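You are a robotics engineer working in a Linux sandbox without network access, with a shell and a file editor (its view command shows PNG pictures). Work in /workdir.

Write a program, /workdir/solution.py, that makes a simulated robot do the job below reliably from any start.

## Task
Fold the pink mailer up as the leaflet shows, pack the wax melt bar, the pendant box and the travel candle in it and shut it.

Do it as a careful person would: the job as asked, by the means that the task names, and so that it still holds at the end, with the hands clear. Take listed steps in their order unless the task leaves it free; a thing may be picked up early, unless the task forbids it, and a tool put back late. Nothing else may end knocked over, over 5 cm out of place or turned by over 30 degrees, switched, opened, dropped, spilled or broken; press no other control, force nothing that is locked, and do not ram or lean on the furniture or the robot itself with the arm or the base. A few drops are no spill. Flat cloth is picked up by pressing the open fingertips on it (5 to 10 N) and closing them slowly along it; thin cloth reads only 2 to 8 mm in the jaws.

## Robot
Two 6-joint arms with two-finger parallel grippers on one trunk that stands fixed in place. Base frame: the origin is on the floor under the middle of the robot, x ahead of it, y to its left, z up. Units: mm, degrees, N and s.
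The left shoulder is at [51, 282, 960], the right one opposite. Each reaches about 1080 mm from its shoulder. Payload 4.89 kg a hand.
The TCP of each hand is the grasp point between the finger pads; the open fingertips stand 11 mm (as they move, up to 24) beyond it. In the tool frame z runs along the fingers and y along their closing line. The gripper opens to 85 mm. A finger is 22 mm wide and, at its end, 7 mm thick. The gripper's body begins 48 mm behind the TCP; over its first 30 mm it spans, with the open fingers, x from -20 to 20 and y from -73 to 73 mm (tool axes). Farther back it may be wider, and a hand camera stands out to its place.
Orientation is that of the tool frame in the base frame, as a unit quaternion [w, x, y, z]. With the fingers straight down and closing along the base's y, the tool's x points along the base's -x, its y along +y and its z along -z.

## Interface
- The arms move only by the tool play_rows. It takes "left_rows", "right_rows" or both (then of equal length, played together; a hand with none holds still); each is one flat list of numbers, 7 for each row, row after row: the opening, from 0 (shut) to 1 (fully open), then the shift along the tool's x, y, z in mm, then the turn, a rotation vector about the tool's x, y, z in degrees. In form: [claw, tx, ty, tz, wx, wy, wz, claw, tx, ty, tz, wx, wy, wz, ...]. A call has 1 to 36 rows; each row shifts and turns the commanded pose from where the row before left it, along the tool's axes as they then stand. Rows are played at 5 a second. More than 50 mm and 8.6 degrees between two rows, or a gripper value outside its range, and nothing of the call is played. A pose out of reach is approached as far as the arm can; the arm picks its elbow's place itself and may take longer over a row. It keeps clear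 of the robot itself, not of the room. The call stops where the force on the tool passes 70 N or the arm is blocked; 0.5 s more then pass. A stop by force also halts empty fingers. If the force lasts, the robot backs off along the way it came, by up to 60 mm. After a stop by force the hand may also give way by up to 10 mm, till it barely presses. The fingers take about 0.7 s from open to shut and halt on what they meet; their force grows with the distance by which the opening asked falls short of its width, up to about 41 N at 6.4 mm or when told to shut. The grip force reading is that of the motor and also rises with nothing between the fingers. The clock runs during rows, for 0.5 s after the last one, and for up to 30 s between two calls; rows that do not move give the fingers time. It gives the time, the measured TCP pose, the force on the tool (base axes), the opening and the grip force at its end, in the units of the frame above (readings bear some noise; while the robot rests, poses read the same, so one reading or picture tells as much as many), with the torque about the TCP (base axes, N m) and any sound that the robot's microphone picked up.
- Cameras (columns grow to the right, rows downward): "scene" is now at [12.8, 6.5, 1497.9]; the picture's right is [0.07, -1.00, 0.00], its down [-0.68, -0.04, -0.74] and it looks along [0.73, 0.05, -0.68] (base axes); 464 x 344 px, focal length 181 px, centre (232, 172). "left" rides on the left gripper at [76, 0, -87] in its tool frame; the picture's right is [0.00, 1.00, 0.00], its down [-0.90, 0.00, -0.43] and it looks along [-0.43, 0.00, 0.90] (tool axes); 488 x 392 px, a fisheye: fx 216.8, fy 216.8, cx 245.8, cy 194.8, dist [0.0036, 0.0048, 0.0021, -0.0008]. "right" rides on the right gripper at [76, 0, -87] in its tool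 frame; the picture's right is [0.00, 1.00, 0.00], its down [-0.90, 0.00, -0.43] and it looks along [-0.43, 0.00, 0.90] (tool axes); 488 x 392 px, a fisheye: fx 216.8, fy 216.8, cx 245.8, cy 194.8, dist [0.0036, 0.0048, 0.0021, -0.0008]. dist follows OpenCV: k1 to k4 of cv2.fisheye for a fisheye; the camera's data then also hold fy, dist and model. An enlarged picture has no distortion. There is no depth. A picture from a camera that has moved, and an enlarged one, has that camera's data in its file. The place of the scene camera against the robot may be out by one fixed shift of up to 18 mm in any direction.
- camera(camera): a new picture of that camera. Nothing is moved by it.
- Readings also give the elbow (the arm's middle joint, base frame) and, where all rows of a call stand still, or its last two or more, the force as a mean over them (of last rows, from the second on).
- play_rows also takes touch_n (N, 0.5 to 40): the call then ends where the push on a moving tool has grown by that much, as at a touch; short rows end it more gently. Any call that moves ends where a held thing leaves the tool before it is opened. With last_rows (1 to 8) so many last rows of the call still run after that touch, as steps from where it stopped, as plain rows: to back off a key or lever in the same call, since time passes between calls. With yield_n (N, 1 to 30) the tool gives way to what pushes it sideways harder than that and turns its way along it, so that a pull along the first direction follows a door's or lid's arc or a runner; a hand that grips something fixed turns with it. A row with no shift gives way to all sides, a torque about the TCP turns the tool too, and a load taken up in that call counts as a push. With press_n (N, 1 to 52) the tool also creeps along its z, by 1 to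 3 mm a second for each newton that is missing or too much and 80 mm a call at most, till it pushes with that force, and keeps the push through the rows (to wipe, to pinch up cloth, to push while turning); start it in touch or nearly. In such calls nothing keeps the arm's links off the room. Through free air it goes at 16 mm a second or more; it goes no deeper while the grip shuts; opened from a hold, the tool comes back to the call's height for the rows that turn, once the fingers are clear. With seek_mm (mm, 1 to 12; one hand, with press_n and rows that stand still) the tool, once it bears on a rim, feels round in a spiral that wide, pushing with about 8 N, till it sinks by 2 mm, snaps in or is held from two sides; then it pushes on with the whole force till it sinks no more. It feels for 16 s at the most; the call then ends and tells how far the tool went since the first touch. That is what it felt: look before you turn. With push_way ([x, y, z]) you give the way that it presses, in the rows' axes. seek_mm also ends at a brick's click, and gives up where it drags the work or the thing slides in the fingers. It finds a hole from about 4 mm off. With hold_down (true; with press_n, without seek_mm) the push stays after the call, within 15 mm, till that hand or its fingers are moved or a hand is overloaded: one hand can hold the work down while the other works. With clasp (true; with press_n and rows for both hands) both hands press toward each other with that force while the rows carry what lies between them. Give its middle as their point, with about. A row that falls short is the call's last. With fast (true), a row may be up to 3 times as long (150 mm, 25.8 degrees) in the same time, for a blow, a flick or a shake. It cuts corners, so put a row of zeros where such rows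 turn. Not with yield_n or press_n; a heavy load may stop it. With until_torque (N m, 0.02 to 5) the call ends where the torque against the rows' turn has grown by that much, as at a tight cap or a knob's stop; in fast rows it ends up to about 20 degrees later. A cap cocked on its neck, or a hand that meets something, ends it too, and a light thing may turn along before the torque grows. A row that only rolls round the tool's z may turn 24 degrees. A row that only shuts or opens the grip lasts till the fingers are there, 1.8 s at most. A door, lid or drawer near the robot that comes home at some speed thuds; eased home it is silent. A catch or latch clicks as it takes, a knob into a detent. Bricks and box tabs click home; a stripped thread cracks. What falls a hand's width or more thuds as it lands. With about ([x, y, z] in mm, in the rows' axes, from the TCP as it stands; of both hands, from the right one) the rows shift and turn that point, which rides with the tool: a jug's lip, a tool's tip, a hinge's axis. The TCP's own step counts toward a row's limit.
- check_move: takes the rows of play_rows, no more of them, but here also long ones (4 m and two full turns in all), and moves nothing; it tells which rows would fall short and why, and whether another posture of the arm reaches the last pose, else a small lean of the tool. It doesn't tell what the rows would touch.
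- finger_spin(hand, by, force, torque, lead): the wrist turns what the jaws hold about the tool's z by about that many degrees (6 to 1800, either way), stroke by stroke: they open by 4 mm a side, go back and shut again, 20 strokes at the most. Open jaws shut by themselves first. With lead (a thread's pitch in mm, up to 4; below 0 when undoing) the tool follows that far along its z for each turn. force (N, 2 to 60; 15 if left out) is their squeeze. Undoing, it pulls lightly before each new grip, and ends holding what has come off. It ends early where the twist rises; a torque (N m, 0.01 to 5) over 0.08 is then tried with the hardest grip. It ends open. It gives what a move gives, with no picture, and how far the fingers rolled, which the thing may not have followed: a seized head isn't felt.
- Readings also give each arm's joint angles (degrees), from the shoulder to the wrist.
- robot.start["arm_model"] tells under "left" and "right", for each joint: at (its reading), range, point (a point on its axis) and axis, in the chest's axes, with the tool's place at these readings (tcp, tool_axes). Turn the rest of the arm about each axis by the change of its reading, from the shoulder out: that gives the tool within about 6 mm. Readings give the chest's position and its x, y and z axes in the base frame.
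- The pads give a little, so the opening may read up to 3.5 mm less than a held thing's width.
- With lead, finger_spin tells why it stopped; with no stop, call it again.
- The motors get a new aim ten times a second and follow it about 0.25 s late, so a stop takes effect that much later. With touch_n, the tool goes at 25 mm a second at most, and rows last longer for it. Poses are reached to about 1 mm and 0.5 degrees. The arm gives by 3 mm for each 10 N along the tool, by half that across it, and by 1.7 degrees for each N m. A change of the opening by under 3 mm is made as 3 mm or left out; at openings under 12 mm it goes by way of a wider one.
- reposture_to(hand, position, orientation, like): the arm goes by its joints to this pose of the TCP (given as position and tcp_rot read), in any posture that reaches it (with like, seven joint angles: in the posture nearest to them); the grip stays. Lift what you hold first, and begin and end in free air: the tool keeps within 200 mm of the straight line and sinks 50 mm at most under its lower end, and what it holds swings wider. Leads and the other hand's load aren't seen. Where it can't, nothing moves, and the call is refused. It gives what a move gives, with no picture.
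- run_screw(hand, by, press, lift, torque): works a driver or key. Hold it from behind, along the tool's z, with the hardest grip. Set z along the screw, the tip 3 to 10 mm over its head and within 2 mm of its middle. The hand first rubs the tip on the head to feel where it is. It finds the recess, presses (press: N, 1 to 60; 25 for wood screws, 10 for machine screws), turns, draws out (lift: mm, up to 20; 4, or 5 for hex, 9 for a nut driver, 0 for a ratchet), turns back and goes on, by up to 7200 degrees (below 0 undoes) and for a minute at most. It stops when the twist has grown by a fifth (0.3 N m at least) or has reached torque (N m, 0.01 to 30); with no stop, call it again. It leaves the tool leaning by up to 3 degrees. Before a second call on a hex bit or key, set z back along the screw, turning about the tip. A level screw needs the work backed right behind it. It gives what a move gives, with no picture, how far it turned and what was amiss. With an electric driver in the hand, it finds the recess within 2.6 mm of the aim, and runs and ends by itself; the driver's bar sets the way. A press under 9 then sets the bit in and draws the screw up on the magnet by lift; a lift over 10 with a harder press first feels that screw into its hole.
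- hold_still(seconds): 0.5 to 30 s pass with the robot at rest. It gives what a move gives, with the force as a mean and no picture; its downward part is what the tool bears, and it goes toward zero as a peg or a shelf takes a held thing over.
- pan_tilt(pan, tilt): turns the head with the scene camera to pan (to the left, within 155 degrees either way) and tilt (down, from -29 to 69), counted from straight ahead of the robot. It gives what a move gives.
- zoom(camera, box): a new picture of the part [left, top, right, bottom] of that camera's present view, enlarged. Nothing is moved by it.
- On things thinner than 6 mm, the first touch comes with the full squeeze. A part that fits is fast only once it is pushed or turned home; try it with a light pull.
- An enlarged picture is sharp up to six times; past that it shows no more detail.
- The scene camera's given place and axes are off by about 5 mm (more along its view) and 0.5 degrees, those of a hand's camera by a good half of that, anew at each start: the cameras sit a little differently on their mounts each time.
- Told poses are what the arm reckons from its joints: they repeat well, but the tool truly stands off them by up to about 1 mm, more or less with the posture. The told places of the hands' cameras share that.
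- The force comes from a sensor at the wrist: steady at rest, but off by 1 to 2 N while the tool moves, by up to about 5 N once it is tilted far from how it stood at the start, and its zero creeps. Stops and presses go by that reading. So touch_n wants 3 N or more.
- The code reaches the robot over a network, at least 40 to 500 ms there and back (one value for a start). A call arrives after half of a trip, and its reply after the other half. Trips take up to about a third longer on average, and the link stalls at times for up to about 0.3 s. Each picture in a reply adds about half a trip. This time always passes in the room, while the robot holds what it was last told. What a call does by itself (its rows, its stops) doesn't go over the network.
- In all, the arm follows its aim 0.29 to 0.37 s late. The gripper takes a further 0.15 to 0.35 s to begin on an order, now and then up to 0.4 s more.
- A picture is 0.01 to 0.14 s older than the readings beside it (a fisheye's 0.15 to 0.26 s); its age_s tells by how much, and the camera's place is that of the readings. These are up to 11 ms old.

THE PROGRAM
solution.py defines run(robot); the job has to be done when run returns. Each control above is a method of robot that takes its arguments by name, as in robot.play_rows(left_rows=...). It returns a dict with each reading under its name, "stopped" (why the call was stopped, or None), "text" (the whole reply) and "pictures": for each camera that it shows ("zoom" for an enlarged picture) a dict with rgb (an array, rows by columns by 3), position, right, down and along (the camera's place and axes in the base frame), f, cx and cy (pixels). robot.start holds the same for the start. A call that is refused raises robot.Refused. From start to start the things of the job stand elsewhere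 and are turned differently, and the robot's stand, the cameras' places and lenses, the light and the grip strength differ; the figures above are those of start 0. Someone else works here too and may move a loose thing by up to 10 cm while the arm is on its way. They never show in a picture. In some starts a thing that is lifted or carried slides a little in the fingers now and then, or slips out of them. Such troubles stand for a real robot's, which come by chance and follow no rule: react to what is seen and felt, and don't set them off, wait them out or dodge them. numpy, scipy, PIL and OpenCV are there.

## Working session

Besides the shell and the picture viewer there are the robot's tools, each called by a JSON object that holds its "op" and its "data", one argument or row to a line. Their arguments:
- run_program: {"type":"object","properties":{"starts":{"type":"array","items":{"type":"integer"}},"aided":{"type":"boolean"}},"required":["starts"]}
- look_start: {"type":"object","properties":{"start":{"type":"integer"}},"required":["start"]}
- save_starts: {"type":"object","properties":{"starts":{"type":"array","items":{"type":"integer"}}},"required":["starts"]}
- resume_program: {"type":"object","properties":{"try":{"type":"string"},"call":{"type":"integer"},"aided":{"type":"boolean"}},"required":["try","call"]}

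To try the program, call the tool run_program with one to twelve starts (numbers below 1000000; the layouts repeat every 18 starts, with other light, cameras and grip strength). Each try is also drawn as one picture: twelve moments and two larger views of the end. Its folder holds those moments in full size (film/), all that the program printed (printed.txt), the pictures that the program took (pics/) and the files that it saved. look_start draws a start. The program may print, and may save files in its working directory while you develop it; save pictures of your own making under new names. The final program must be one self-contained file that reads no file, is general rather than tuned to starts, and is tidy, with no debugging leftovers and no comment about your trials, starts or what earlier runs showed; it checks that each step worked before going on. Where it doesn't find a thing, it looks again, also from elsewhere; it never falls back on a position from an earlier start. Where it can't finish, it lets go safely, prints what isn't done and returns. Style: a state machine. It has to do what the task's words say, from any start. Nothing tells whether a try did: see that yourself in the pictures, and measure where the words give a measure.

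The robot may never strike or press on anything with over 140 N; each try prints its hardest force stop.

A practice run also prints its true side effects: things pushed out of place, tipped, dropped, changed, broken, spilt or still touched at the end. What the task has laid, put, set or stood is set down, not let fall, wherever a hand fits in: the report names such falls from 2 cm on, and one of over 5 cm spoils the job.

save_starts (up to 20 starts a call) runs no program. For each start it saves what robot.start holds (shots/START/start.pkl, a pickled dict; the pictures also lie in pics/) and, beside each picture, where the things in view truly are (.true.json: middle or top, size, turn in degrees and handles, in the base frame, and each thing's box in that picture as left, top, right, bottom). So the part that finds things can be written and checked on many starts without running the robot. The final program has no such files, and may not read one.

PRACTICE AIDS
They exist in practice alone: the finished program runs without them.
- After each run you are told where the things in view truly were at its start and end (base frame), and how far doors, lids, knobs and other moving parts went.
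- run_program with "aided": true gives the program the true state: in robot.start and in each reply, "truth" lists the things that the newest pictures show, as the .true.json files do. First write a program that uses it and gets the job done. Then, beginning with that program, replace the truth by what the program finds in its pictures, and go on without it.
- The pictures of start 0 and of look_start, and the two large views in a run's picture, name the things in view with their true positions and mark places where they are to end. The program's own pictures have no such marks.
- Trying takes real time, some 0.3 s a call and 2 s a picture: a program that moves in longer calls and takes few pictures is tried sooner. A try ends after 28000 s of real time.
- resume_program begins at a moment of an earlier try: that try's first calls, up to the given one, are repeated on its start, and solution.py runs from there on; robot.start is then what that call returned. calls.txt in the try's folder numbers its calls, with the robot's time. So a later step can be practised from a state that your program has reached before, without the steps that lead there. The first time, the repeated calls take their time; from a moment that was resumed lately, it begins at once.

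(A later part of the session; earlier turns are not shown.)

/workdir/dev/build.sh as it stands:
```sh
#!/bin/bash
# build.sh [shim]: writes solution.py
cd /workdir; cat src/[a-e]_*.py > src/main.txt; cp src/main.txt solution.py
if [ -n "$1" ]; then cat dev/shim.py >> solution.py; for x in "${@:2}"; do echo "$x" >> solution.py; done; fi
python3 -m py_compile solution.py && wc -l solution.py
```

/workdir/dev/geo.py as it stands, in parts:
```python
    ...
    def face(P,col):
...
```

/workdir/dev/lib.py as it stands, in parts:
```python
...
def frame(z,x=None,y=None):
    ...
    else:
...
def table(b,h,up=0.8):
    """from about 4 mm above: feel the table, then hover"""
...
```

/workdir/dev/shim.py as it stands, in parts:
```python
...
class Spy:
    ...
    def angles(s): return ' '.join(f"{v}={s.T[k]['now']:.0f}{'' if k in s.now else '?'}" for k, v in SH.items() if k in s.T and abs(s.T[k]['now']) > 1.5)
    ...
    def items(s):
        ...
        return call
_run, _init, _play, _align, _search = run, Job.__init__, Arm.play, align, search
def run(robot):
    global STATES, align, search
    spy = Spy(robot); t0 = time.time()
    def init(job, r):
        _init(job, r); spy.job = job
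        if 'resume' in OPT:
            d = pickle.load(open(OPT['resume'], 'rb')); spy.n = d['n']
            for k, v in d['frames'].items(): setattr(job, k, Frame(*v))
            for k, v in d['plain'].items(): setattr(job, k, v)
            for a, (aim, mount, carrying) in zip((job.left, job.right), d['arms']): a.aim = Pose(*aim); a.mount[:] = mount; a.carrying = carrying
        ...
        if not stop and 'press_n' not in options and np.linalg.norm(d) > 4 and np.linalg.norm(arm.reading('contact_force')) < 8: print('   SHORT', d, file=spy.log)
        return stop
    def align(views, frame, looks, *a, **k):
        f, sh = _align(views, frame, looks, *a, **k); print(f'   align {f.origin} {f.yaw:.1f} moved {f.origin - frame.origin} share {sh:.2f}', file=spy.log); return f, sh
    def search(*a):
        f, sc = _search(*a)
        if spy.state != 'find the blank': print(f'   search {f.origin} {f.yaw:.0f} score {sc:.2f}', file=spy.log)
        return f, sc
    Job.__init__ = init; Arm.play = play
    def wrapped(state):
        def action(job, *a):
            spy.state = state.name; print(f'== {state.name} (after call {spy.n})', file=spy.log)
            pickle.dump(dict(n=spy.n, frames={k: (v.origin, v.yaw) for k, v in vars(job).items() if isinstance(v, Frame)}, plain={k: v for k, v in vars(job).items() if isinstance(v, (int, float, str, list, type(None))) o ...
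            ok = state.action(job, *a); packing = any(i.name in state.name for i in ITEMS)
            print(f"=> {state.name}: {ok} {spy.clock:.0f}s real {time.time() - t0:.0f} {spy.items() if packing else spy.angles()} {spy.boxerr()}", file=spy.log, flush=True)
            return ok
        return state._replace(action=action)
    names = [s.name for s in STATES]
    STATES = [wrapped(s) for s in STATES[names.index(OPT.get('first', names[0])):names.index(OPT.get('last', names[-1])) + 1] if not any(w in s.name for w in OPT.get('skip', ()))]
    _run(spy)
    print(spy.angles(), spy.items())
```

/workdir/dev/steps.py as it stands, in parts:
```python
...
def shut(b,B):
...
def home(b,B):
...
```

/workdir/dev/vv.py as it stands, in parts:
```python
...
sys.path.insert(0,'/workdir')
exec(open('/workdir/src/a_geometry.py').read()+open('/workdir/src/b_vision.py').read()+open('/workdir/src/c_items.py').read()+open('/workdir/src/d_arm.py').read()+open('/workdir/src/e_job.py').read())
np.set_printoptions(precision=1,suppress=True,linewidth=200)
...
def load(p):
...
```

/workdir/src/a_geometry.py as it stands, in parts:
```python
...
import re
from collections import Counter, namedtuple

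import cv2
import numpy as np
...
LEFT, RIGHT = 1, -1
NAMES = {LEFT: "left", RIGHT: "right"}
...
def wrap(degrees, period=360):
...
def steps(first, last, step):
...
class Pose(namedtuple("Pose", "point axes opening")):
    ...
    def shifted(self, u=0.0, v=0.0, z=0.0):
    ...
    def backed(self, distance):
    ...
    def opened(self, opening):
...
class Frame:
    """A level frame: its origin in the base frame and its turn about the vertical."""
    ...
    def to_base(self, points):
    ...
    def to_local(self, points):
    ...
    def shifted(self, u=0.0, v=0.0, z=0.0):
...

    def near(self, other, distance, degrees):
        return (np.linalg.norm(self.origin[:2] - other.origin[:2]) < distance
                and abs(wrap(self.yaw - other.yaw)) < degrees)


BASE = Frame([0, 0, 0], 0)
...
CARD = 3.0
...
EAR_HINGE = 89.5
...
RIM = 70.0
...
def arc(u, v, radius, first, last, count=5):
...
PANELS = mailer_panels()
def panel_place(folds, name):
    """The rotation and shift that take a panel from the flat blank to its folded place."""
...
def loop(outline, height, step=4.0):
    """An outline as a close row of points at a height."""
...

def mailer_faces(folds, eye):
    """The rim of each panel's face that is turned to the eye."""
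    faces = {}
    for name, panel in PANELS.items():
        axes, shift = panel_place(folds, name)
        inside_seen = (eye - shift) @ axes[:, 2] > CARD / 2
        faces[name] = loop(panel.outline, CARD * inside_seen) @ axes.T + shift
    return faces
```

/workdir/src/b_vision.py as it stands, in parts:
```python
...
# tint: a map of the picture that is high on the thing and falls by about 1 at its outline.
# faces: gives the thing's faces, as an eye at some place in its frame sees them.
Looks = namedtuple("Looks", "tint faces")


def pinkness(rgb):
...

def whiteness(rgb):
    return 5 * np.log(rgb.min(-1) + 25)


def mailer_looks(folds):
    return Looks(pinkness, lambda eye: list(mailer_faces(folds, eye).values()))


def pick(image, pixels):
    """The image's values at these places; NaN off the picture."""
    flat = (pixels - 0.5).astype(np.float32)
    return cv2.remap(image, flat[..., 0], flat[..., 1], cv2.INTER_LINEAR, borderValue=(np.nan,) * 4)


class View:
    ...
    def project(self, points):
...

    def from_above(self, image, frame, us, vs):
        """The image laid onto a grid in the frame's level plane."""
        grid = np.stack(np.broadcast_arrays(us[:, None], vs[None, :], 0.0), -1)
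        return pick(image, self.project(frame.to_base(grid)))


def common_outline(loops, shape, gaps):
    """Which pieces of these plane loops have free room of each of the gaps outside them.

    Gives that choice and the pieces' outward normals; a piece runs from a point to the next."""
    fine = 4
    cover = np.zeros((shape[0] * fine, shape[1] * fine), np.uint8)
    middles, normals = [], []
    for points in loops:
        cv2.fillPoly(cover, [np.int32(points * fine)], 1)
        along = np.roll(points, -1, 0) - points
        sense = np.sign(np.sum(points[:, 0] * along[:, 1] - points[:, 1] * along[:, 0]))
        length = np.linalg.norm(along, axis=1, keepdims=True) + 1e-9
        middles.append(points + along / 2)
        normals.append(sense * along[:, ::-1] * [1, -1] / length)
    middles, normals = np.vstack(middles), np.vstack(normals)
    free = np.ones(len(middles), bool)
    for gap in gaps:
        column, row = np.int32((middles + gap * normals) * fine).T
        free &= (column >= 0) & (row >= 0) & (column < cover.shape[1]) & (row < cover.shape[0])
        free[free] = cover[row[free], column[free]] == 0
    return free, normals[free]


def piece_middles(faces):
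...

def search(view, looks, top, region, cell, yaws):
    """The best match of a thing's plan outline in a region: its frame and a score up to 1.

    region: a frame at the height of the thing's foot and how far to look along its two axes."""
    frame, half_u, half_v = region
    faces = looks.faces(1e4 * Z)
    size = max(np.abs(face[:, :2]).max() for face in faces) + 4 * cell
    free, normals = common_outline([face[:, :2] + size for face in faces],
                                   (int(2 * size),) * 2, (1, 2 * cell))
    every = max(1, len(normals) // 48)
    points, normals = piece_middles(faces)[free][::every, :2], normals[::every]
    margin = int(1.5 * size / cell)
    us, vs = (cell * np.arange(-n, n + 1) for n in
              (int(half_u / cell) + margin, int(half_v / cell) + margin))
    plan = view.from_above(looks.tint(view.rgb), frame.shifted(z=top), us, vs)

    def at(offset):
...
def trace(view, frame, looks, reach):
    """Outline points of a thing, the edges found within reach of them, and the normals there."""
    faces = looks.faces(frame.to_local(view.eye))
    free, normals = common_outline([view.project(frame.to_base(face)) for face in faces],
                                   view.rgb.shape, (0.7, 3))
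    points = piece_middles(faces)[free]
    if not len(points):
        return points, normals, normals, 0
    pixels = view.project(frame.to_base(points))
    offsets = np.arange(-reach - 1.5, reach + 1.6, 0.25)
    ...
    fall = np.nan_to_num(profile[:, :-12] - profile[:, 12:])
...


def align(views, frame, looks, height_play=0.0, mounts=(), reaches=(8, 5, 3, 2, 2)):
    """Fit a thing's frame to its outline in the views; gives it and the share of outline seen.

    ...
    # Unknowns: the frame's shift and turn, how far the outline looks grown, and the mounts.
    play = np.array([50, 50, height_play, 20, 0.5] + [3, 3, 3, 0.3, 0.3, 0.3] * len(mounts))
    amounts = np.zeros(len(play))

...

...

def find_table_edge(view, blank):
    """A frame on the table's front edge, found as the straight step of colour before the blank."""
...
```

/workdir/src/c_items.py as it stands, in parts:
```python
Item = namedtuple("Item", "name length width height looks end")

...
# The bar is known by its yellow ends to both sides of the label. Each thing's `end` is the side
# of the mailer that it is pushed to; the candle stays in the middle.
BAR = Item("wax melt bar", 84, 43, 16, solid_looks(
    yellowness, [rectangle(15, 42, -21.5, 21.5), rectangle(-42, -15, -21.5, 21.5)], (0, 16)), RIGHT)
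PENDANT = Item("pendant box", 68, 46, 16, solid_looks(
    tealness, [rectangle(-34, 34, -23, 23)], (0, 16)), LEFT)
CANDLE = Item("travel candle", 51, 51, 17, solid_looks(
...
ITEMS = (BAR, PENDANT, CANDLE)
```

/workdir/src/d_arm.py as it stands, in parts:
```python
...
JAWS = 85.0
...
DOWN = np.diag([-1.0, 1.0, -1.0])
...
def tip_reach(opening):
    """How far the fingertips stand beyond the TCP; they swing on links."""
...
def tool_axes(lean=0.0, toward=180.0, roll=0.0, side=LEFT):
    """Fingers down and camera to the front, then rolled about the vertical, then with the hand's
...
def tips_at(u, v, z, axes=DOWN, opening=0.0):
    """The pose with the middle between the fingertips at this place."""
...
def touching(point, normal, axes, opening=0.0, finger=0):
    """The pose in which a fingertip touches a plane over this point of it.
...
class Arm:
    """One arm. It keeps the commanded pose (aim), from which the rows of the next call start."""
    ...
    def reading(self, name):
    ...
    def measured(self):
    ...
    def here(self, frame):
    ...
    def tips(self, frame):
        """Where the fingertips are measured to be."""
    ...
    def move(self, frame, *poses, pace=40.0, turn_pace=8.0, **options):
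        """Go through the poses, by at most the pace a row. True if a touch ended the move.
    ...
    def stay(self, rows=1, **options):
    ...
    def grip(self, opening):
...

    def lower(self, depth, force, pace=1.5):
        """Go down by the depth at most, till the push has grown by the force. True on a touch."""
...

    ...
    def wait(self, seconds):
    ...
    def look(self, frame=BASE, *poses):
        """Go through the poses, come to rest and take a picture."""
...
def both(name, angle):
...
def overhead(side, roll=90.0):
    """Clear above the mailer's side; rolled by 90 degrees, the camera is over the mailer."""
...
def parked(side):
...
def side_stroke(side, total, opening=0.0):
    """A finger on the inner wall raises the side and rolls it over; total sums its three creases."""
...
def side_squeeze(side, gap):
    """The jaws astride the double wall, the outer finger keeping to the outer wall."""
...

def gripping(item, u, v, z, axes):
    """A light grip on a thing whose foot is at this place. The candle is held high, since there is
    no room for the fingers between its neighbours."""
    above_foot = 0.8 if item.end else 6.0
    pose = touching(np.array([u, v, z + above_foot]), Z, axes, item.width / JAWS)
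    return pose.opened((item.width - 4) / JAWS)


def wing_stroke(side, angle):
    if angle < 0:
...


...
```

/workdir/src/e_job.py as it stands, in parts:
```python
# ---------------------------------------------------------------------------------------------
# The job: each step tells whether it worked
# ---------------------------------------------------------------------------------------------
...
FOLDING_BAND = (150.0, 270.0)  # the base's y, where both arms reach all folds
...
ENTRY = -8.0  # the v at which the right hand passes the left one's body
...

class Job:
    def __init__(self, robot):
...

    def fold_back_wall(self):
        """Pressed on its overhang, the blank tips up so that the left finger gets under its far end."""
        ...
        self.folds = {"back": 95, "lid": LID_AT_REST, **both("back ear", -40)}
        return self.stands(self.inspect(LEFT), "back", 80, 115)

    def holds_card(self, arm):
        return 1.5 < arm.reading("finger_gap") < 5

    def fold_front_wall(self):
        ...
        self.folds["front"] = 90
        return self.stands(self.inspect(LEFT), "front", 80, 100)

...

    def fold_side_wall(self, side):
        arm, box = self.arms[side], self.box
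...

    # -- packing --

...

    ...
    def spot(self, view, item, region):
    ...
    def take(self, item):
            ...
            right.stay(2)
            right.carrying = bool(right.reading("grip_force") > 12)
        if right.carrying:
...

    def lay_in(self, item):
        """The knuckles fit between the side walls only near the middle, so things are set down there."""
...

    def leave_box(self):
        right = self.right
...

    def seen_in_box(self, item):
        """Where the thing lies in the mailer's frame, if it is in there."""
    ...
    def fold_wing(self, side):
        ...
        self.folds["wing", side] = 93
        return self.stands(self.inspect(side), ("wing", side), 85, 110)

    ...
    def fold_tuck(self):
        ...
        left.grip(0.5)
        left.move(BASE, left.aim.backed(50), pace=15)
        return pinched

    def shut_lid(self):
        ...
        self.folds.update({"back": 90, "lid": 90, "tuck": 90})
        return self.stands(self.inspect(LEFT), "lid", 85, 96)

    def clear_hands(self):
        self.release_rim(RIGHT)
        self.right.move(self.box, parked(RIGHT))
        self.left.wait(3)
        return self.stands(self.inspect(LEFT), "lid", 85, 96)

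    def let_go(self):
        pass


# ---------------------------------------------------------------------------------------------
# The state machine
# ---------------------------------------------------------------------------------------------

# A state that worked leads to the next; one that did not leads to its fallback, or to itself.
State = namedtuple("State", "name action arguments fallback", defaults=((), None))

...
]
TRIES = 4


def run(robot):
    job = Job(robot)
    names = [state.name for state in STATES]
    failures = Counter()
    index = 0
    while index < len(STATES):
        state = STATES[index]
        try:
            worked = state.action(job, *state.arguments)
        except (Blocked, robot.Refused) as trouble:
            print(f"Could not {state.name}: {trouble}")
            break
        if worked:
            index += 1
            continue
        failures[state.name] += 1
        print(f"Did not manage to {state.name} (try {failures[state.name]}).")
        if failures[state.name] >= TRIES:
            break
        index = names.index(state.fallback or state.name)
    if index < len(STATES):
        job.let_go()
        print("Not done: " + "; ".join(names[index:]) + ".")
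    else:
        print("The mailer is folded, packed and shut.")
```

View /workdir/view/a.png

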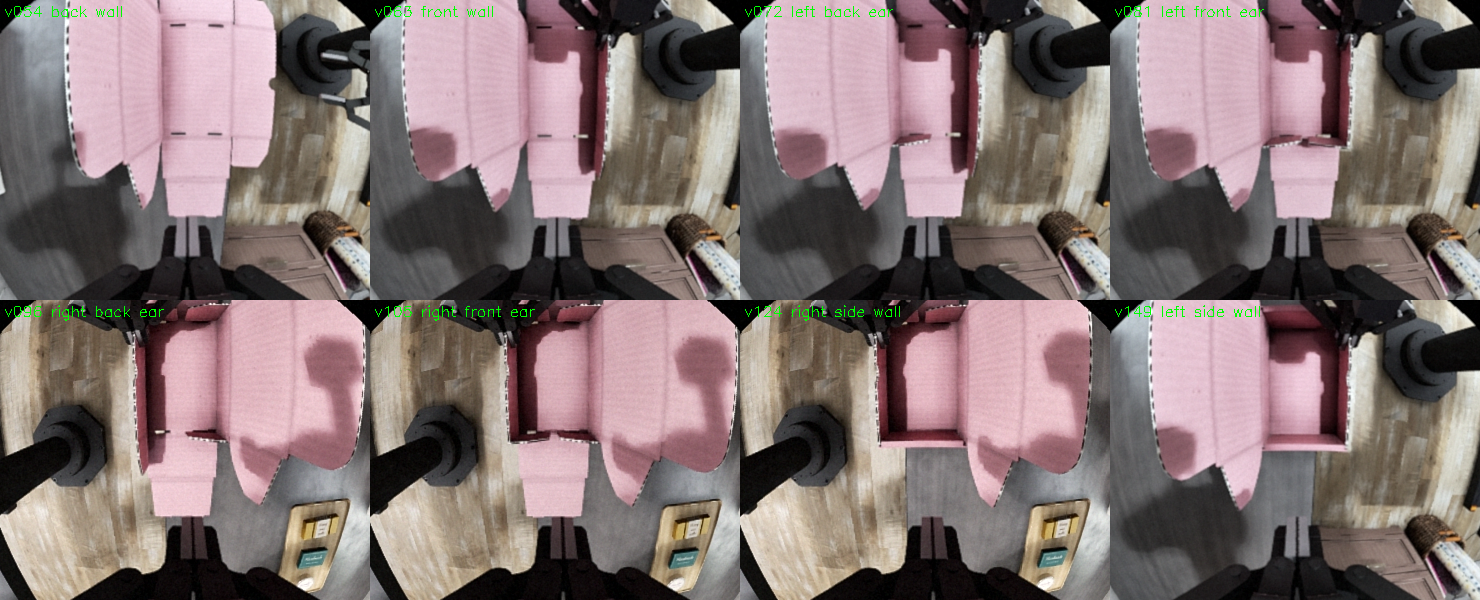

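```bash
cd /workdir; python3 - <<'E'
import re
p='src/a_geometry.py'; s=open(p).read()
old=s[s.index('def mailer_faces'):]
new='''def panel_rim(folds, name, eye):
    """The rim of the panel's face that is turned to the eye."""
    axes, shift = panel_place(folds, name)
    inside_seen = (eye - shift) @ axes[:, 2] > CARD / 2
    return loop(PANELS[name].outline, CARD * inside_seen) @ axes.T + shift


def carried_by(name):
    """The panel and all that hang on it."""
    return [name] + [further for other, panel in PANELS.items() if panel.parent == name
                     for further in carried_by(other)]


'''
s=s.replace(old,new); open(p,'w').write(s)

p='src/b_vision.py'; s=open(p).read()
s=s.replace('''# faces: gives the thing's faces, as an eye at some place in its frame sees them.
Looks = namedtuple("Looks", "tint faces")''','''# faces: gives the thing's faces, as an eye at some place in its frame sees them.
# screens: likewise gives faces whose place is unsure; they hide outline but add none.
Looks = namedtuple("Looks", "tint faces screens", defaults=(lambda eye: [],))''')
s=s.replace('''def whiteness(rgb):
    return 5 * np.log(rgb.min(-1) + 25)
''','''def paleness(rgb):
    """Bright and not warm: white and tin stand out from wood, pink card and a dark table."""
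    warmth = (rgb[..., 0] - rgb[..., 1:].mean(-1)) / (rgb[..., 0] + 25)
    return 1.5 * np.log(rgb.min(-1) + 25) - 8 * warmth
''')
s=s.replace('''    return Looks(pinkness, lambda eye: list(mailer_faces(folds, eye).values()))
''','''    """Folded panels that nothing holds in place count as screens."""
    loose = {other for name in (*both("front ear", 0), "back") if folds.get(name)
             for other in carried_by(name)}

    def faces(eye):
        rims = [panel_rim(folds, name, eye) for name in PANELS if name not in loose]
        return rims + [panel_rim(folds, name, -1e4 * Y * name[1]) * [1, 1, 1] for name in ()]

    return Looks(pinkness, faces, lambda eye: [panel_rim(folds, name, eye) for name in loose])
''')
open(p,'w').write(s)
E
grep -n "mailer_faces\|whiteness\|def both" src/*.py dev/*.py | head
```

```text
src/c_items.py:16:    whiteness, [arc(0, 0, 25.5, 0, 350, 36)], (17,)), 0)
src/d_arm.py:157:def both(name, angle):
dev/lib.py:71:    def both(s,l,r,v=40,w=8,**kw): return s.play({'left':s.path('left',l,v,w),'right':s.path('right',r,v,w)},**kw)
```

```bash
cd /workdir; python3 - <<'E'
p='src/a_geometry.py'; s=open(p).read()
old=s[s.index('def panel_rim'):s.index('def carried_by')]
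new='''def panel_rim(folds, name, eye=None):
    """The rim of the panel's face that is turned to the eye; without one, of its outer face."""
    axes, shift = panel_place(folds, name)
    inside = eye is not None and (eye - shift) @ axes[:, 2] > CARD / 2
    return loop(PANELS[name].outline, CARD * inside) @ axes.T + shift


'''
s=s.replace(old,new); open(p,'w').write(s)

p='src/b_vision.py'; s=open(p).read()
old=s[s.index('def mailer_looks'):s.index('def pick')]
new='''def mailer_looks(folds):
    """Once the back wall is up, it and all that it carries may sway."""
    unsure = carried_by("back") if "back" in folds else []
    outsides = [panel_rim(folds, ("outer", side)) for side in (LEFT, RIGHT) if ("outer", side) in folds]
    return Looks(pinkness,
                 lambda eye: outsides + [panel_rim(folds, name, eye) for name in PANELS if name not in unsure],
                 lambda eye: [panel_rim(folds, name, eye) for name in unsure])


'''
s=s.replace(old,new)
old=s[s.index('def common_outline'):s.index('def search')]
new='''def piece_middles(loops):
    """A loop's pieces run from each of its points to the next."""
    return np.vstack([(points + np.roll(points, -1, 0)) / 2 for points in loops])


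def piece_normals(loops):
    """The outward normals of the pieces of these plane loops."""
    normals = []
    for points in loops:
        along = np.roll(points, -1, 0) - points
        sense = np.sign(np.sum(points[:, 0] * along[:, 1] - points[:, 1] * along[:, 0]))
        length = np.linalg.norm(along, axis=1, keepdims=True) + 1e-9
        normals.append(sense * along[:, ::-1] * [1, -1] / length)
    return np.vstack(normals)


def common_outline(loops, screens, shape, gaps):
    """Which pieces of the loops have free room at each of the gaps outside them; their normals."""
    fine = 4
    cover = np.zeros((shape[0] * fine, shape[1] * fine), np.uint8)
    for points in loops + screens:
        cv2.fillPoly(cover, [np.int32(points * fine)], 1)
    middles, normals = piece_middles(loops), piece_normals(loops)
    free = np.ones(len(middles), bool)
    for gap in gaps:
        column, row = np.int32((middles + gap * normals) * fine).T
        free &= (column >= 0) & (row >= 0) & (column < cover.shape[1]) & (row < cover.shape[0])
        free[free] = cover[row[free], column[free]] == 0
    return free, normals[free]


'''
s=s.replace(old,new)
s=s.replace('''common_outline([face[:, :2] + size for face in faces],
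                                   (int(2 * size),) * 2, (1, 2 * cell))''','''common_outline([face[:, :2] + size for face in faces], [],
                                   (int(2 * size),) * 2, (1, 2 * cell))''')
s=s.replace('''    faces = looks.faces(frame.to_local(view.eye))
    free, normals = common_outline([view.project(frame.to_base(face)) for face in faces],
                                   view.rgb.shape, (0.7, 3))
''','''    eye = frame.to_local(view.eye)
    faces = looks.faces(eye)
    free, normals = common_outline(view.loops(frame, faces), view.loops(frame, looks.screens(eye)),
                                   view.rgb.shape, (0.7, 3))
''')
s=s.replace('''    def from_above(self''','''    def loops(self, frame, faces):
        return [self.project(frame.to_base(face)) for face in faces]

    def from_above(self''')
s=s.replace("[3, 3, 3, 0.3, 0.3, 0.3] * len(mounts)","[3, 3, 5, 0.3, 0.3, 0.3] * len(mounts)")
s=s.replace('''def find_table_edge''','''def fold_angle(view, frame, folds, name, angles):
    """The angle at which the rims of a panel and of those on it fit the picture best; its score."""
    tint, eye = pinkness(view.rgb), frame.to_local(view.eye)

    def score(angle):
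        loops = view.loops(frame, [panel_rim({**folds, name: angle}, other, eye)
                                   for other in carried_by(name)])
        middles, normals = piece_middles(loops)[:, None], piece_normals(loops)[:, None]
        profile = pick(tint, middles + np.array([-2, -1, 1, 2])[:, None] * normals)
        return np.nan_to_num(profile[:, :2].max(1) - profile[:, 2:].min(1)).clip(0, 1).mean()

    scores = [score(angle) for angle in angles]
    return angles[np.argmax(scores)], max(scores)


def find_table_edge''')
open(p,'w').write(s)
p='src/c_items.py'; s=open(p).read(); s=s.replace("whiteness, [arc(0, 0, 25.5, 0, 350, 36)], (17,))","paleness, [arc(0, 0, 25.5, 0, 350, 36)], (0, 17))"); open(p,'w').write(s)
E
cat > dev/tf.py <<'E'
exec(open('/workdir/dev/vv.py').read())
import time
for p in sorted(q for a in sys.argv[1:] for q in glob.glob(f'/workdir/runs/{a}/v*.pkl')):
    d=load(p)
    if not d['folds'] or d['state'].startswith('take'): continue
    t0=time.time(); f,sh=align([d['view']],d['frame'],mailer_looks(d['folds'])); T=d['true']
    out=f"{p[14:-4]} {d['state'][:24]:24} err {T.to_local(f.origin)[:2]} {wrap(f.yaw-T.yaw):.1f} sh {sh:.2f}"
    side=1 if d['cam']=='left' else -1
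    for name,lo,hi in (('back',0,120),(('back ear',side),-60,130),(('front ear',side),-20,130),(('wing',side),-20,130)):
        if name!='back' and name[0]!='wing' and ('outer',side) in d['folds']: continue
        a,s=fold_angle(d['view'],f,d['folds'],name,steps(lo,hi,2 if name=='back' else 4))
        out+=f" | {name if name=='back' else name[0]} {a:.0f}/{d['tfolds'].get(name,0):.0f} {s:.2f}"
    print(out)
E
python3 dev/tf.py 039_start8 039_start3
```

```text
039_start3/v240 fold the back wall       err [ 0.2 -0.8] -0.8 sh 0.97 | back 94/94 0.08 | back ear -9/-40 0.23 | front ear -4/0 0.42 | wing -0/0 0.47
039_start3/v249 fold the front wall      err [ 0.2 -0. ] -0.9 sh 0.83 | back 90/89 0.17 | back ear -1/-40 0.33 | front ear -0/0 0.46 | wing -12/0 0.28
039_start3/v258 fold the left back ear   err [-0.1 -0.1] -0.1 sh 0.82 | back 86/86 0.18 | back ear 98/94 0.22 | front ear -0/0 0.48 | wing -4/0 0.46
039_start3/v267 fold the left front ear  err [0.  0.5] -0.0 sh 0.76 | back 86/86 0.16 | back ear 98/94 0.22 | front ear 94/92 0.30 | wing -4/0 0.43
039_start3/v282 fold the right back ear  err [ 0.7 -0.7] -0.1 sh 0.74 | back 86/85 0.16 | back ear 98/93 0.23 | front ear -0/0 0.46 | wing -8/0 0.35
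039_start3/v291 fold the right front ear err [ 0.8 -1. ] -0.1 sh 0.70 | back 84/85 0.17 | back ear 98/93 0.24 | front ear 98/93 0.18 | wing -8/0 0.40
039_start3/v309 fold the right side wall err [1.2 0.3] 0.3 sh 0.71 | back 88/88 0.14 | wing -0/0 0.40
039_start3/v333 fold the left side wall  err [-0.4  0.5] -0.8 sh 0.65 | back 88/89 0.13 | wing -0/0 0.47
039_start3/v336 set the box on the table err [-0.3  0.4] -0.5 sh 0.64 | back 88/89 0.14 | wing -0/0 0.48
039_start3/v364 lay the wax melt bar in  err [ 0.1 -0.1] -0.5 sh 0.81 | back 90/89 0.13 | wing 4/0 0.35
039_start3/v372 push the wax melt bar as err [ 0.4 -0.4] -0.6 sh 0.81 | back 90/89 0.13 | wing 4/0 0.35
039_start3/v408 lay the pendant box in   err [ 0.9 -0. ] -0.4 sh 0.89 | back 90/89 0.15 | wing 4/0 0.38
039_start3/v416 push the pendant box asi err [ 0.6 -0.2] -0.5 sh 0.86 | back 90/89 0.14 | wing 4/0 0.34
039_start8/v054 fold the back wall       err [-1.7 -0.2] -0.2 sh 0.96 | back 94/93 0.07 | back ear -9/-40 0.24 | front ear -0/0 0.37 | wing -4/0 0.29
039_start8/v063 fold the front wall      err [-0.1  0.2] -0.6 sh 0.86 | back 88/88 0.17 | back ear -1/-40 0.31 | front ear -0/0 0.47 | wing -12/0 0.27
039_start8/v072 fold the left back ear   err [-0.2  1.2] -0.7 sh 0.85 | back 86/86 0.19 | back ear 98/95 0.24 | front ear -0/0 0.38 | wing -4/0 0.40
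039_start8/v081 fold the left front ear  err [-0.3  0.4] -0.6 sh 0.82 | back 86/86 0.19 | back ear 98/95 0.22 | front ear 94/92 0.31 | wing -4/0 0.40
039_start8/v096 fold the right back ear  err [-1.7 -1.8] -0.8 sh 0.78 | back 84/85 0.21 | back ear 98/93 0.26 | front ear -0/0 0.51 | wing -12/0 0.32
039_start8/v105 fold the right front ear err [-1.9 -0.8] -0.8 sh 0.77 | back 84/85 0.21 | back ear 94/93 0.20 | front ear 94/92 0.15 | wing -12/0 0.29
039_start8/v124 fold the right side wall err [-1.7 -1.1] -0.9 sh 0.73 | back 88/88 0.20 | wing -0/0 0.46
039_start8/v149 fold the left side wall  err [-0.9 -0.2] 0.1 sh 0.66 | back 90/89 0.15 | wing 4/0 0.45
039_start8/v152 set the box on the table err [-0.2 -0.1] 0.0 sh 0.68 | back 90/89 0.14 | wing 4/0 0.38
039_start8/v192 lay the wax melt bar in  err [-1.2 -0.2] -0.1 sh 0.98 | back 90/89 0.16 | wing 4/0 0.45
039_start8/v200 push the wax melt bar as err [-0.9 -0.4] -0.2 sh 0.96 | back 90/89 0.14 | wing 4/0 0.41
```

```bash
cd /workdir; python3 - <<'E'
p='src/e_job.py'; s=open(p).read()
def rep(a,b,new):
    global s
    i=s.index(a); j=s.index(b,i); s=s[:i]+new+s[j:]
rep('# The job: each step','# -----------------------------------------------------------------------------------------','''# The job: each step gives True if it worked, False to be tried again, or a step to go back to
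''')
rep('class Job:','    def fold_back_wall','''FIND = "find the blank"


class Job:
    def __init__(self, robot):
        self.arms = {side: Arm(robot, side) for side in (LEFT, RIGHT)}
        self.left, self.right = self.arms[LEFT], self.arms[RIGHT]
        self.box = None  # the mailer's frame
        self.folds = {}
        self.calibrated = False
        self.edge_view = None  # shows the table's front edge
        self.goal = None  # where the blank is to lie for folding
        self.pinching = None  # the side whose hand pinches the front wall
        self.lean = 0.0  # of the right hand, about its closing line, with what it carries
        self.placed = None  # where the thing last laid in lies

    # -- finding the blank and drawing it to the table's edge --

    def spot_blank(self, view, regions):
        """Before the cameras are calibrated, the blank may look higher or lower than it lies."""
        looks = mailer_looks({})
        frame, score = max((search(view, looks, CARD, region, 6.0, steps(-180, 175, 5))
                            for region in regions), key=lambda match: match[1])
        frame, share = align([view], frame, looks, 0 if self.calibrated else 30,
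                             reaches=(12, 8, 5, 3, 2, 2))
        found = score > 0.35 and share > 0.55
        if found:
            self.box = frame
        return found

    def find_blank(self):
        heights = [self.goal.origin[2]] if self.goal else steps(600, 900, 20)
        regions = [(Frame([750, 100, height], 0), 300, 500) for height in heights]
        for arm, shift in ((self.left, (0, 0)), (self.right, (0, 0)), (self.left, (60, 120)),
                           (self.left, (40, -240)), (self.right, (100, -100))):
            if self.spot_blank(arm.look(BASE, arm.aim.shifted(*shift).opened(1)), regions):
                return True
        return False

    def find_edge(self):
        """The camera stays over the table, so that it sees the top's edge and not the front."""
        for u, v in () if self.goal else ((-10, 0), (20, 130), (20, -130)):
            self.edge_view = self.left.look(Frame(self.box.origin, 0), tips_at(u, v, 260, DOWN, 1))
            if not self.spot_blank(self.edge_view, [(self.box, 200, 200)]):
                return FIND
            # The blank is drawn away from the tray, if sideways at all.
            if self.choose_goal(np.clip(self.box.origin[1] + 20, *FOLDING_BAND)):
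                break
        return self.goal is not None

    def choose_goal(self, y):
        """The front wall is to overhang the table's edge."""
        edge, strength = find_table_edge(self.edge_view, self.box.origin[2])
        if strength > 0.25:
            self.goal = edge.shifted(62, y - edge.origin[1])
        return strength > 0.25

    def draw_blank(self, tolerance):
        """The open fingertips press on the blank and slide it, a little further for their give."""
        left = self.left
        for drawn in range(6):
            if not self.spot_blank(left.look(self.box, tips_at(15, 0, 200, DOWN, 1)), [(self.box, 200, 200)]):
                return FIND
            if (drawn or self.calibrated) and self.box.near(self.goal, tolerance, tolerance / 2):
                return True
            left.move(self.box, tips_at(15, 0, 50, DOWN, 1), tips_at(15, 0, 25, DOWN, 1))
            if not left.lower(45, 4, pace=2):
                return FIND
            left.stay(3, press_n=10)
            height = left.tips(BASE)[2] - CARD
            self.box, self.goal = self.box.at_height(height), self.goal.at_height(height)
            beyond = Frame(self.goal.origin + np.clip(self.goal.origin - self.box.origin, -1.5, 1.5),
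                           self.goal.yaw + np.clip(wrap(self.goal.yaw - self.box.yaw), -1.8, 1.8))
            left.move(beyond, left.here(self.box), pace=8, turn_pace=2, press_n=10)
            left.move(beyond, tips_at(15, 0, 25, DOWN, 1))
            self.box = self.goal
        return False

    def calibrate(self):
        """Views of the blank from all round tell how the hand cameras sit on their mounts."""
        box, views = self.box.at_height(self.goal.origin[2]), []
        for side, arm in self.arms.items():
            views += [arm.look(box, overhead(side, roll)) for roll in (90, 10, -70)]
            arm.move(box, parked(side).shifted(v=side * 60))
        box, share = align(views, box, mailer_looks({}), 0, [self.left.mount, self.right.mount])
        self.calibrated = share > 0.6
        if not self.calibrated:
            self.left.mount[:] = self.right.mount[:] = 0
            return FIND
        self.box = box
        self.choose_goal(self.goal.origin[1])
        return True

    # -- folding --

    def inspect(self, side):
        """Look down on the mailer and bring its frame up to date."""
        view = self.arms[side].look(self.box, overhead(side))
        frame, share = align([view], self.box, mailer_looks(self.folds))
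        if share > 0.4:
            self.box = frame
        return view

    def stands(self, view, name, low, high):
        """Measure a fold, and tell whether it is within these angles."""
        self.folds[name], _ = fold_angle(view, self.box, self.folds, name, steps(-20, 130, 2))
        return low <= self.folds[name] <= high

''')
s=s.replace('''        return self.stands(self.inspect(LEFT), "back", 80, 115)
''','''        if self.stands(self.inspect(LEFT), "back", 80, 115):
            return True
        if self.folds["back"] > 20:
            return False
        self.folds = {}
        return FIND
''')
rep('    def fold_side_wall','    # -- packing','''    def roll_side_wall(self, side):
        arm, box = self.arms[side], self.box
        # A push on the back ear's top sets the back wall square; else the ear jams under the roll.
        over_ear = tips_at(14, side * 87.5, 74, tool_axes(12))
        arm.move(box, over_ear.shifted(-20, side * 15, 110), over_ear.shifted(z=30), over_ear)
        arm.lower(16, 8, pace=1)
        arm.move(box, over_ear.shifted(z=10), pace=5)
        # Up from under the overhang, over the ears, and down inside.
        under = side_stroke(side, 0).shifted(z=-16)
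        arm.move(box, over_ear.shifted(-20, side * 60, 70), under.shifted(-10, side * 70, 120),
                 under.shifted(-10, side * 50))
        arm.move(box, under, pace=12)
        arm.move(box, *(side_stroke(side, total) for total in steps(0, 140, 4)),
                 *(side_stroke(side, 140, opening) for opening in steps(0, 0.6, 0.05)))
        arm.move(box, *(side_stroke(side, total, 0.6) for total in steps(140, 225, 2.5)))
        return True

    def lock_side_wall(self, side):
        """A hard squeeze brings the tabs over their slots, a push on the top clicks them home."""
        arm, box = self.arms[side], self.box
        clicks = arm.clicks
        arm.move(box, *(side_squeeze(side, gap) for gap in (47, 43, 39, 35, 31, 28, 28)), pace=10)
        arm.move(box, *(side_squeeze(side, gap) for gap in (22, 16, 0, 0, 0, 0, 0)))
        arm.grip(0)
        arm.grip(0.3)
        over_wall = tips_at(0, side * EAR_HINGE, RIM + 6, tool_axes(10))
        arm.move(box, over_wall.shifted(z=16).opened(0.3), pace=15)
        arm.move(box, over_wall.shifted(z=14), over_wall, pace=5)
        arm.stay(6, press_n=22)
        arm.move(box, over_wall.shifted(z=30), pace=15)
        if arm.clicks == clicks:
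            arm.move(box, side_squeeze(side, 51).shifted(z=75), side_squeeze(side, 51).shifted(z=60), pace=5)
            return False
        self.folds.update({(name, side): 90 for name in ("outer", "top", "inner")})
        self.inspect(side)
        return True

''')
s=s.replace('''            right.carrying = bool(right.reading("grip_force") > 12)''','''            right.carrying = right.holds(item.width)''')
rep('    def lay_in','    def leave_box','''    def offset_in_hand(self, item, pose):
        """How far the thing sits off the middle of the grip along the fingers' width."""
        foot = self.box.shifted(*pose.backed(-tip_reach(pose.opening)).point).shifted(z=-item.held_at)
        place = self.spot(self.right.look(self.box, pose), item, (foot, 30, 5))
        return foot.to_local(place.origin)[0] if place else 0.0

    def lay_in(self, item):
        """The knuckles fit between the side walls only near the middle, so things are set down there."""
        right, box = self.right, self.box
        axes = tool_axes(self.lean)
        start = right.here(box)
        beside = gripping(item, 0, -230, 36, axes)
        right.move(box, start.shifted(v=min(0, -250 - start.point[1])), beside, pace=30)
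        if right.carrying:
            u = 3 - self.offset_in_hand(item, beside)
            entry, rest = gripping(item, u, ENTRY, CARD, axes), gripping(item, u, item.end * 16, CARD, axes)
            right.carrying = right.holds(item.width)
        if right.carrying:
            right.move(box, beside.shifted(v=30, z=52), entry.shifted(z=85), pace=25)
        if right.carrying:
            if not right.move(box, entry.shifted(z=30), rest.shifted(z=24), rest.shifted(z=16), pace=5, touch_n=6):
                right.lower(22, 3.5)
            right.carrying = False
            right.grip((item.width + 8) / JAWS)
            self.leave_box()
        else:
            right.move(BASE, right.aim.shifted(z=100))
        return self.seen_in_box(item) is not None or f"take the {item.name}"

''')
s=s.replace('''    def let_go(self):
        pass
''','''    def let_go(self):
        """Set down what is carried, open the hands and draw them back."""
        for arm in self.arms.values():
            with suppress(Blocked, arm.robot.Refused):
                if arm.carrying:
                    arm.lower(120, 4, pace=4)
                arm.carrying = False
                arm.grip(min(1.0, arm.measured().opening + 0.2))
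                arm.move(BASE, arm.aim.backed(90), pace=10)
''')
rep('# A state that worked','TRIES = 4','''def state(name, action, *arguments):
    return State(name, action, arguments)


def side_wall_states(side):
    return [state(f"roll the {NAMES[side]} side wall over", Job.roll_side_wall, side),
            state(f"lock the {NAMES[side]} side wall", Job.lock_side_wall, side)]


def item_states(item):
    states = [state(f"take the {item.name}", Job.take, item),
              state(f"lay the {item.name} in", Job.lay_in, item)]
    return states + [state(f"push the {item.name} aside", Job.push_aside, item)] * bool(item.end)


State = namedtuple("State", "name action arguments")
STATES = [
    state(FIND, Job.find_blank),
    state("find the table's edge", Job.find_edge),
    state("draw the blank near", Job.draw_blank, 25),
    state("calibrate the cameras", Job.calibrate),
    state("draw the blank to the table's edge", Job.draw_blank, 3.5),
    state("fold the back wall", Job.fold_back_wall),
    state("fold the front wall", Job.fold_front_wall),
    state("fold the left back ear", Job.fold_back_ear, LEFT),
    state("fold the left front ear", Job.fold_front_ear, LEFT),
    state("pass the front wall to the left hand", Job.take_over, LEFT),
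    state("fold the right back ear", Job.fold_back_ear, RIGHT),
    state("fold the right front ear", Job.fold_front_ear, RIGHT),
    *side_wall_states(RIGHT),
    state("pass the front wall to the right hand", Job.take_over, RIGHT),
    *side_wall_states(LEFT),
    state("set the box on the table", Job.set_on_table),
    *(each for item in ITEMS for each in item_states(item)),
    state("fold the right wing", Job.fold_wing, RIGHT),
    state("pass the rim to the right hand", Job.change_rim_hand),
    state("fold the left wing", Job.fold_wing, LEFT),
    state("fold the tuck flap", Job.fold_tuck),
    state("shut the lid", Job.shut_lid),
    state("clear the hands", Job.clear_hands),
]
''')
i=s.index('def run(robot)')
s=s[:i]+'''def run(robot):
    job = Job(robot)
    names = [name for name, *_ in STATES]
    failures = Counter()
    index = 0
    while index < len(STATES):
        name, action, arguments = STATES[index]
        try:
            outcome = action(job, *arguments)
        except (Blocked, robot.Refused) as trouble:
            print(f"Could not {name}: {trouble}")
            break
        if outcome and not isinstance(outcome, str):
            index += 1
            continue
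        failures[name] += 1
        print(f"Did not manage to {name} (try {failures[name]}).")
        if failures[name] >= TRIES:
            break
        index = names.index(outcome or name)
    if index < len(STATES):
        job.let_go()
        print("Not done: " + "; ".join(names[index:]) + ".")
    else:
        print("The mailer is folded, packed and shut.")
'''
s=s.replace('''        return self.stands(self.inspect(LEFT), "lid", 85, 96)

    def clear_hands''','''        self.inspect(LEFT)
        return True

    def clear_hands''').replace('''        self.left.wait(3)
        return self.stands(self.inspect(LEFT), "lid", 85, 96)''','''        self.left.wait(3)
        self.inspect(LEFT)
        self.left.look(self.box, tips_at(0, 230, 120, tool_axes(55, 90, 90)))
        return True''')
s=s.replace('''        return self.stands(self.inspect(LEFT), "front", 80, 100)''','''        self.inspect(LEFT)
        return self.holds_card(right)''')
s=s.replace('''        left.move(BASE, left.aim.backed(50), pace=15)
        return pinched''','''        left.move(BASE, left.aim.backed(50), pace=15)
        return pinched''')
s=s.replace('("wing", side), 85, 110)','("wing", side), 60, 125)')
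open(p,'w').write(s)

p='src/a_geometry.py'; s=open(p).read()
s=s.replace("from collections import Counter, namedtuple\n","from collections import Counter, namedtuple\nfrom contextlib import suppress\n")
s=s.replace('''    def near(self''','''    def at_height(self, z):
        return Frame([*self.origin[:2], z], self.yaw)

    def near(self''')
open(p,'w').write(s)

p='src/b_vision.py'; s=open(p).read()
i=s.index('def find_table_edge')
s=s[:i]+'''def find_table_edge(view, height):
    """A frame on the table's front edge, found as a straight step of colour; the step's strength."""
    us, vs = np.arange(-300.0, 10), np.arange(-300.0, 301, 4)
    best = (-1.0, None)
    for yaw in steps(-15, 15, 0.25):
        frame = Frame([*view.eye[:2], height], yaw)
        plan = view.from_above(view.rgb, frame, us, vs)
        step = np.linalg.norm(np.log((plan[6:] + 10) / (plan[:-6] + 10)), axis=2)
        strength = np.quantile(np.nan_to_num(step), 0.35, axis=1)
        if strength.max() > best[0]:
            best = (strength.max(), frame.shifted(u=us[3 + strength.argmax()]))
    return best[1], best[0]


'''
open(p,'w').write(s)

p='src/c_items.py'; s=open(p).read()
s=s.replace('"name length width height looks end"','"name length width height looks end held_at"')
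s=s.replace("(0, 16)), RIGHT)","(0, 16)), RIGHT, 0.8)").replace("(0, 16)), LEFT)","(0, 16)), LEFT, 0.8)").replace("(0, 17)), 0)","(0, 17)), 0, 6.0)")
s=s.replace('''# of the mailer that it is pushed to; the candle stays in the middle.
''','''# of the mailer that it is pushed to; the candle stays in the middle. The fingertips are `held_at`
# a height over its foot; between the candle's neighbours there is no room for them.
''')
open(p,'w').write(s)

p='src/d_arm.py'; s=open(p).read()
i=s.index('def gripping'); j=s.index('def wing_stroke')
s=s[:i]+'''def gripping(item, u, v, z, axes):
    """A light grip on a thing whose foot is at this place."""
    pose = touching(np.array([u, v, z + item.held_at]), Z, axes, item.width / JAWS)
    return pose.opened((item.width - 4) / JAWS)


'''+s[j:]
s=s.replace('''    def lower(self''','''    def holds(self, width):
        return bool(abs(self.reading("finger_gap") - width - 1) < 4 and self.reading("grip_force") > 5)

    def lower(self''')
open(p,'w').write(s)

p='dev/shim.py'; s=open(p).read()
s=s.replace("_run, _init, _play, _align, _search = run, Job.__init__, Arm.play, align, search","_run, _init, _play, _align, _search, _fa, _fe = run, Job.__init__, Arm.play, align, search, fold_angle, find_table_edge")
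s=s.replace("global STATES, align, search","global STATES, align, search, fold_angle, find_table_edge")
s=s.replace("    Job.__init__ = init;","""    def fold_angle(*a):
        r = _fa(*a); print(f'   fold {a[3]} {r[0]:.0f} score {r[1]:.2f}', file=spy.log); return r
    def find_table_edge(*a):
        r = _fe(*a); print(f'   edge {r[0].origin} {r[0].yaw:.2f} strength {r[1]:.2f}', file=spy.log); return r
    Job.__init__ = init;""")
s=s.replace("print(spy.angles(), spy.items())","print(spy.angles(), spy.items(), file=spy.log); spy.log.close()")
open(p,'w').write(s)
E
dev/build.sh; cat dev/dry.py | head -60; cat dev/tv.py | head -30
```

```text
1236 solution.py
"""kinematic dry run: reach, joint jumps, extents, clearance against the model"""
import sys,json; sys.path.insert(0,'/workdir/dev')
import kin, geo, pickle
exec(open('/workdir/src/main.txt').read())
np.set_printoptions(precision=0,suppress=True,linewidth=200)
K=int(sys.argv[1]); CLEAR=len(sys.argv)>2
T={}
for n in('scene','left','right'):
    for t in json.load(open(f'/workdir/shots/{K}/pics/000_{n}.true.json'))['things']: T[t['name']]=t
MAP={'front':'F','back':'B','lid':'lid','tuck':'T'}
for s,S in((1,'L'),(-1,'R')):
    for a,b in(('front ear','FE'),('back ear','BE'),('wing','W'),('outer','O'),('top','T'),('inner','I')): MAP[a,s]=S+b
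class Mock:
    class Refused(Exception): pass
    def __init__(s):
        s.start=pickle.load(open(f'/workdir/shots/{K}/start.pkl','rb')); s.t=0; s.n=0; s.pics=0
        s.p={h:(np.array(s.start[h+'_position']),geo.q2R(s.start[h+'_tcp_rot']),1.) for h in('left','right')}
        s.q={h:np.array(s.start[h+'_joint angles'])[kin.IDX] for h in('left','right')}; s.ext=[0,0]; s.state=''; s.log={}
    def reply(s,stop=None):
        r={'text':'','stopped':stop,'pictures':{'left':None,'right':None}}
        for h,(p,R,g) in s.p.items(): r.update({h+'_position':p,h+'_tcp_rot':geo.R2q(R),h+'_finger_gap':max(3,g*85),h+'_contact_force':[0,0,0],h+'_grip_force':30})
        return r
    def note(s,k,v,t):
        if v>s.log.get(k,(-1e9,))[0]: s.log[k]=(v,t)
    def play_rows(s,**kw):
        h='left' if 'left_rows' in kw else 'right'; rows=np.reshape(kw[h+'_rows'],(-1,7)); s.n+=1; s.t+=.8+.2*len(rows); assert len(rows)<=36
        for i,r in enumerate(rows):
            assert np.linalg.norm(r[1:4])<=50 and np.linalg.norm(r[4:])<=8.6 and 0<=r[0]<=1,r
            p,R,g=s.p[h]; p=p+R@r[1:4]; R=R@turn(r[4:],1); s.p[h]=(p,R,r[0]); q,e=kin.ik(h,p,R,s.q[h]); jump=np.abs(q-s.q[h]).max(); s.q[h]=q
            if e>1: s.note(h+' short',e,f'call {s.n} {p} {q}')
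            if jump>16: s.note(h+' jump',jump,f'call {s.n} {p} {q}')
            if abs(q[2])<22: s.note(h+' straight',-abs(q[2]),f'call {s.n} {p}')
            P=np.array(kin.fk(h,q,True)[2]); s.ext=[min(s.ext[0],P[3:,1].min()),max(s.ext[1],P[3:,1].max())]
            if CLEAR and job.box is not None and np.linalg.norm(r[1:4])>9:
                B=geo.Box(*job.box.origin[:2],job.box.yaw); o=s.p['right' if h=='left' else 'left']
                for w in geo.clear(B,{MAP[k]:v for k,v in job.folds.items()},s.p[h],6,600-B.o[0],o).split():
                    n,d=w.split('='); 
                    if float(d)<(25 if 'hand' in n else 6): s.note(h+' '+n.split(':')[0],-float(d),f'{n} call {s.n} row {i+1}/{len(rows)} {B.inv(p+R[:,2]*tip_reach(r[0]))}')
            if 'touch_n' in kw and 'draw' in s.state and (p+R[:,2]*tip_reach(r[0]))[2]<743: return s.reply('as was asked')
            if 'touch_n' in kw and 'front wall' in s.state and i==3: return s.reply('as was asked')
            if 'touch_n' in kw and 'lay' in s.state and abs(r[3])<2 and i==8: return s.reply('as was asked')
        return s.reply()
    def hold_still(s,seconds): s.t+=seconds; return s.reply()
    def camera(s,camera): s.pics+=1; s.t+=.5; return s.reply()
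    def check_move(s,**kw):
        p,R,g=s.p['right']; q=s.q['right']
        for r in np.reshape(kw['right_rows'],(-1,7)):
            p=p+R@r[1:4]; R=R@turn(r[4:],1); q,e=kin.ik('right',p,R,q)
            if e>1: return {'text':'short'}
        return {'text':'ok'}
View=lambda *a:None
align=lambda v,f,*a,**k:(f,1)
def spot_blank(s,*a):
    if s.box is None: t=T['pink mailer']; s.box=Frame([*t['centre'][:2],740],t['yaw']+90)
    return True
Job.spot_blank=spot_blank; Job.stands=lambda *a:True
find_table_edge=lambda v,b:(Frame([600,b.origin[1],740],0),1)
def spot(s,v,it,region):
    if region[1]<50: return s.box.shifted(4,it.end*(CANDLE_BAY+it.width/2 if 'push' in m.state else 16),3)
    return Frame([*T[it.name]['centre'][:2],744],T[it.name]['yaw'])
import sys,json,time,pickle
exec(open('/workdir/src/a_geometry.py').read()+open('/workdir/src/b_vision.py').read())
np.set_printoptions(precision=1,suppress=True,linewidth=200)
def load(f):
    c=json.load(open(f+'.json')); c['rgb']=cv2.imread(f+'.png')[:,:,::-1]; return c
def truth(k):
    T={}
    for n in('scene','left','right'):
        for t in json.load(open(f'/workdir/shots/{k}/pics/000_{n}.true.json'))['things']: T[t['name']]=t
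    return T
if __name__=='__main__':
  for k in range(18):
    T=truth(k)['pink mailer']; v=View(load(f'/workdir/shots/{k}/pics/000_left'),np.zeros(6)); L=mailer_looks({}); t0=time.time()
    R=[(*search(v,L,3,(Frame([750,100,z],0),250,400),6,steps(-180,175,5)),z) for z in (660,700,740,780,820)]
    f,s,z=max(R,key=lambda r:r[1]); t1=time.time()
    g,sh=align([v],f,L,height_play=30,reaches=(12,8,5,3,2,2)); t2=time.time()
    e,es=find_table_edge(v,g)
    print(k,[round(r[1],2) for r in R],f.origin-T['centre'],round(f.yaw-T['yaw']-90,1),'|',g.origin-T['centre']+[0,0,1],round(g.yaw-T['yaw']-90,1),round(sh,2),'edge',e.origin,e.yaw,round(es,2),round(t1-t0,1),round(t2-t1,1),round(time.time()-t2,1))
```

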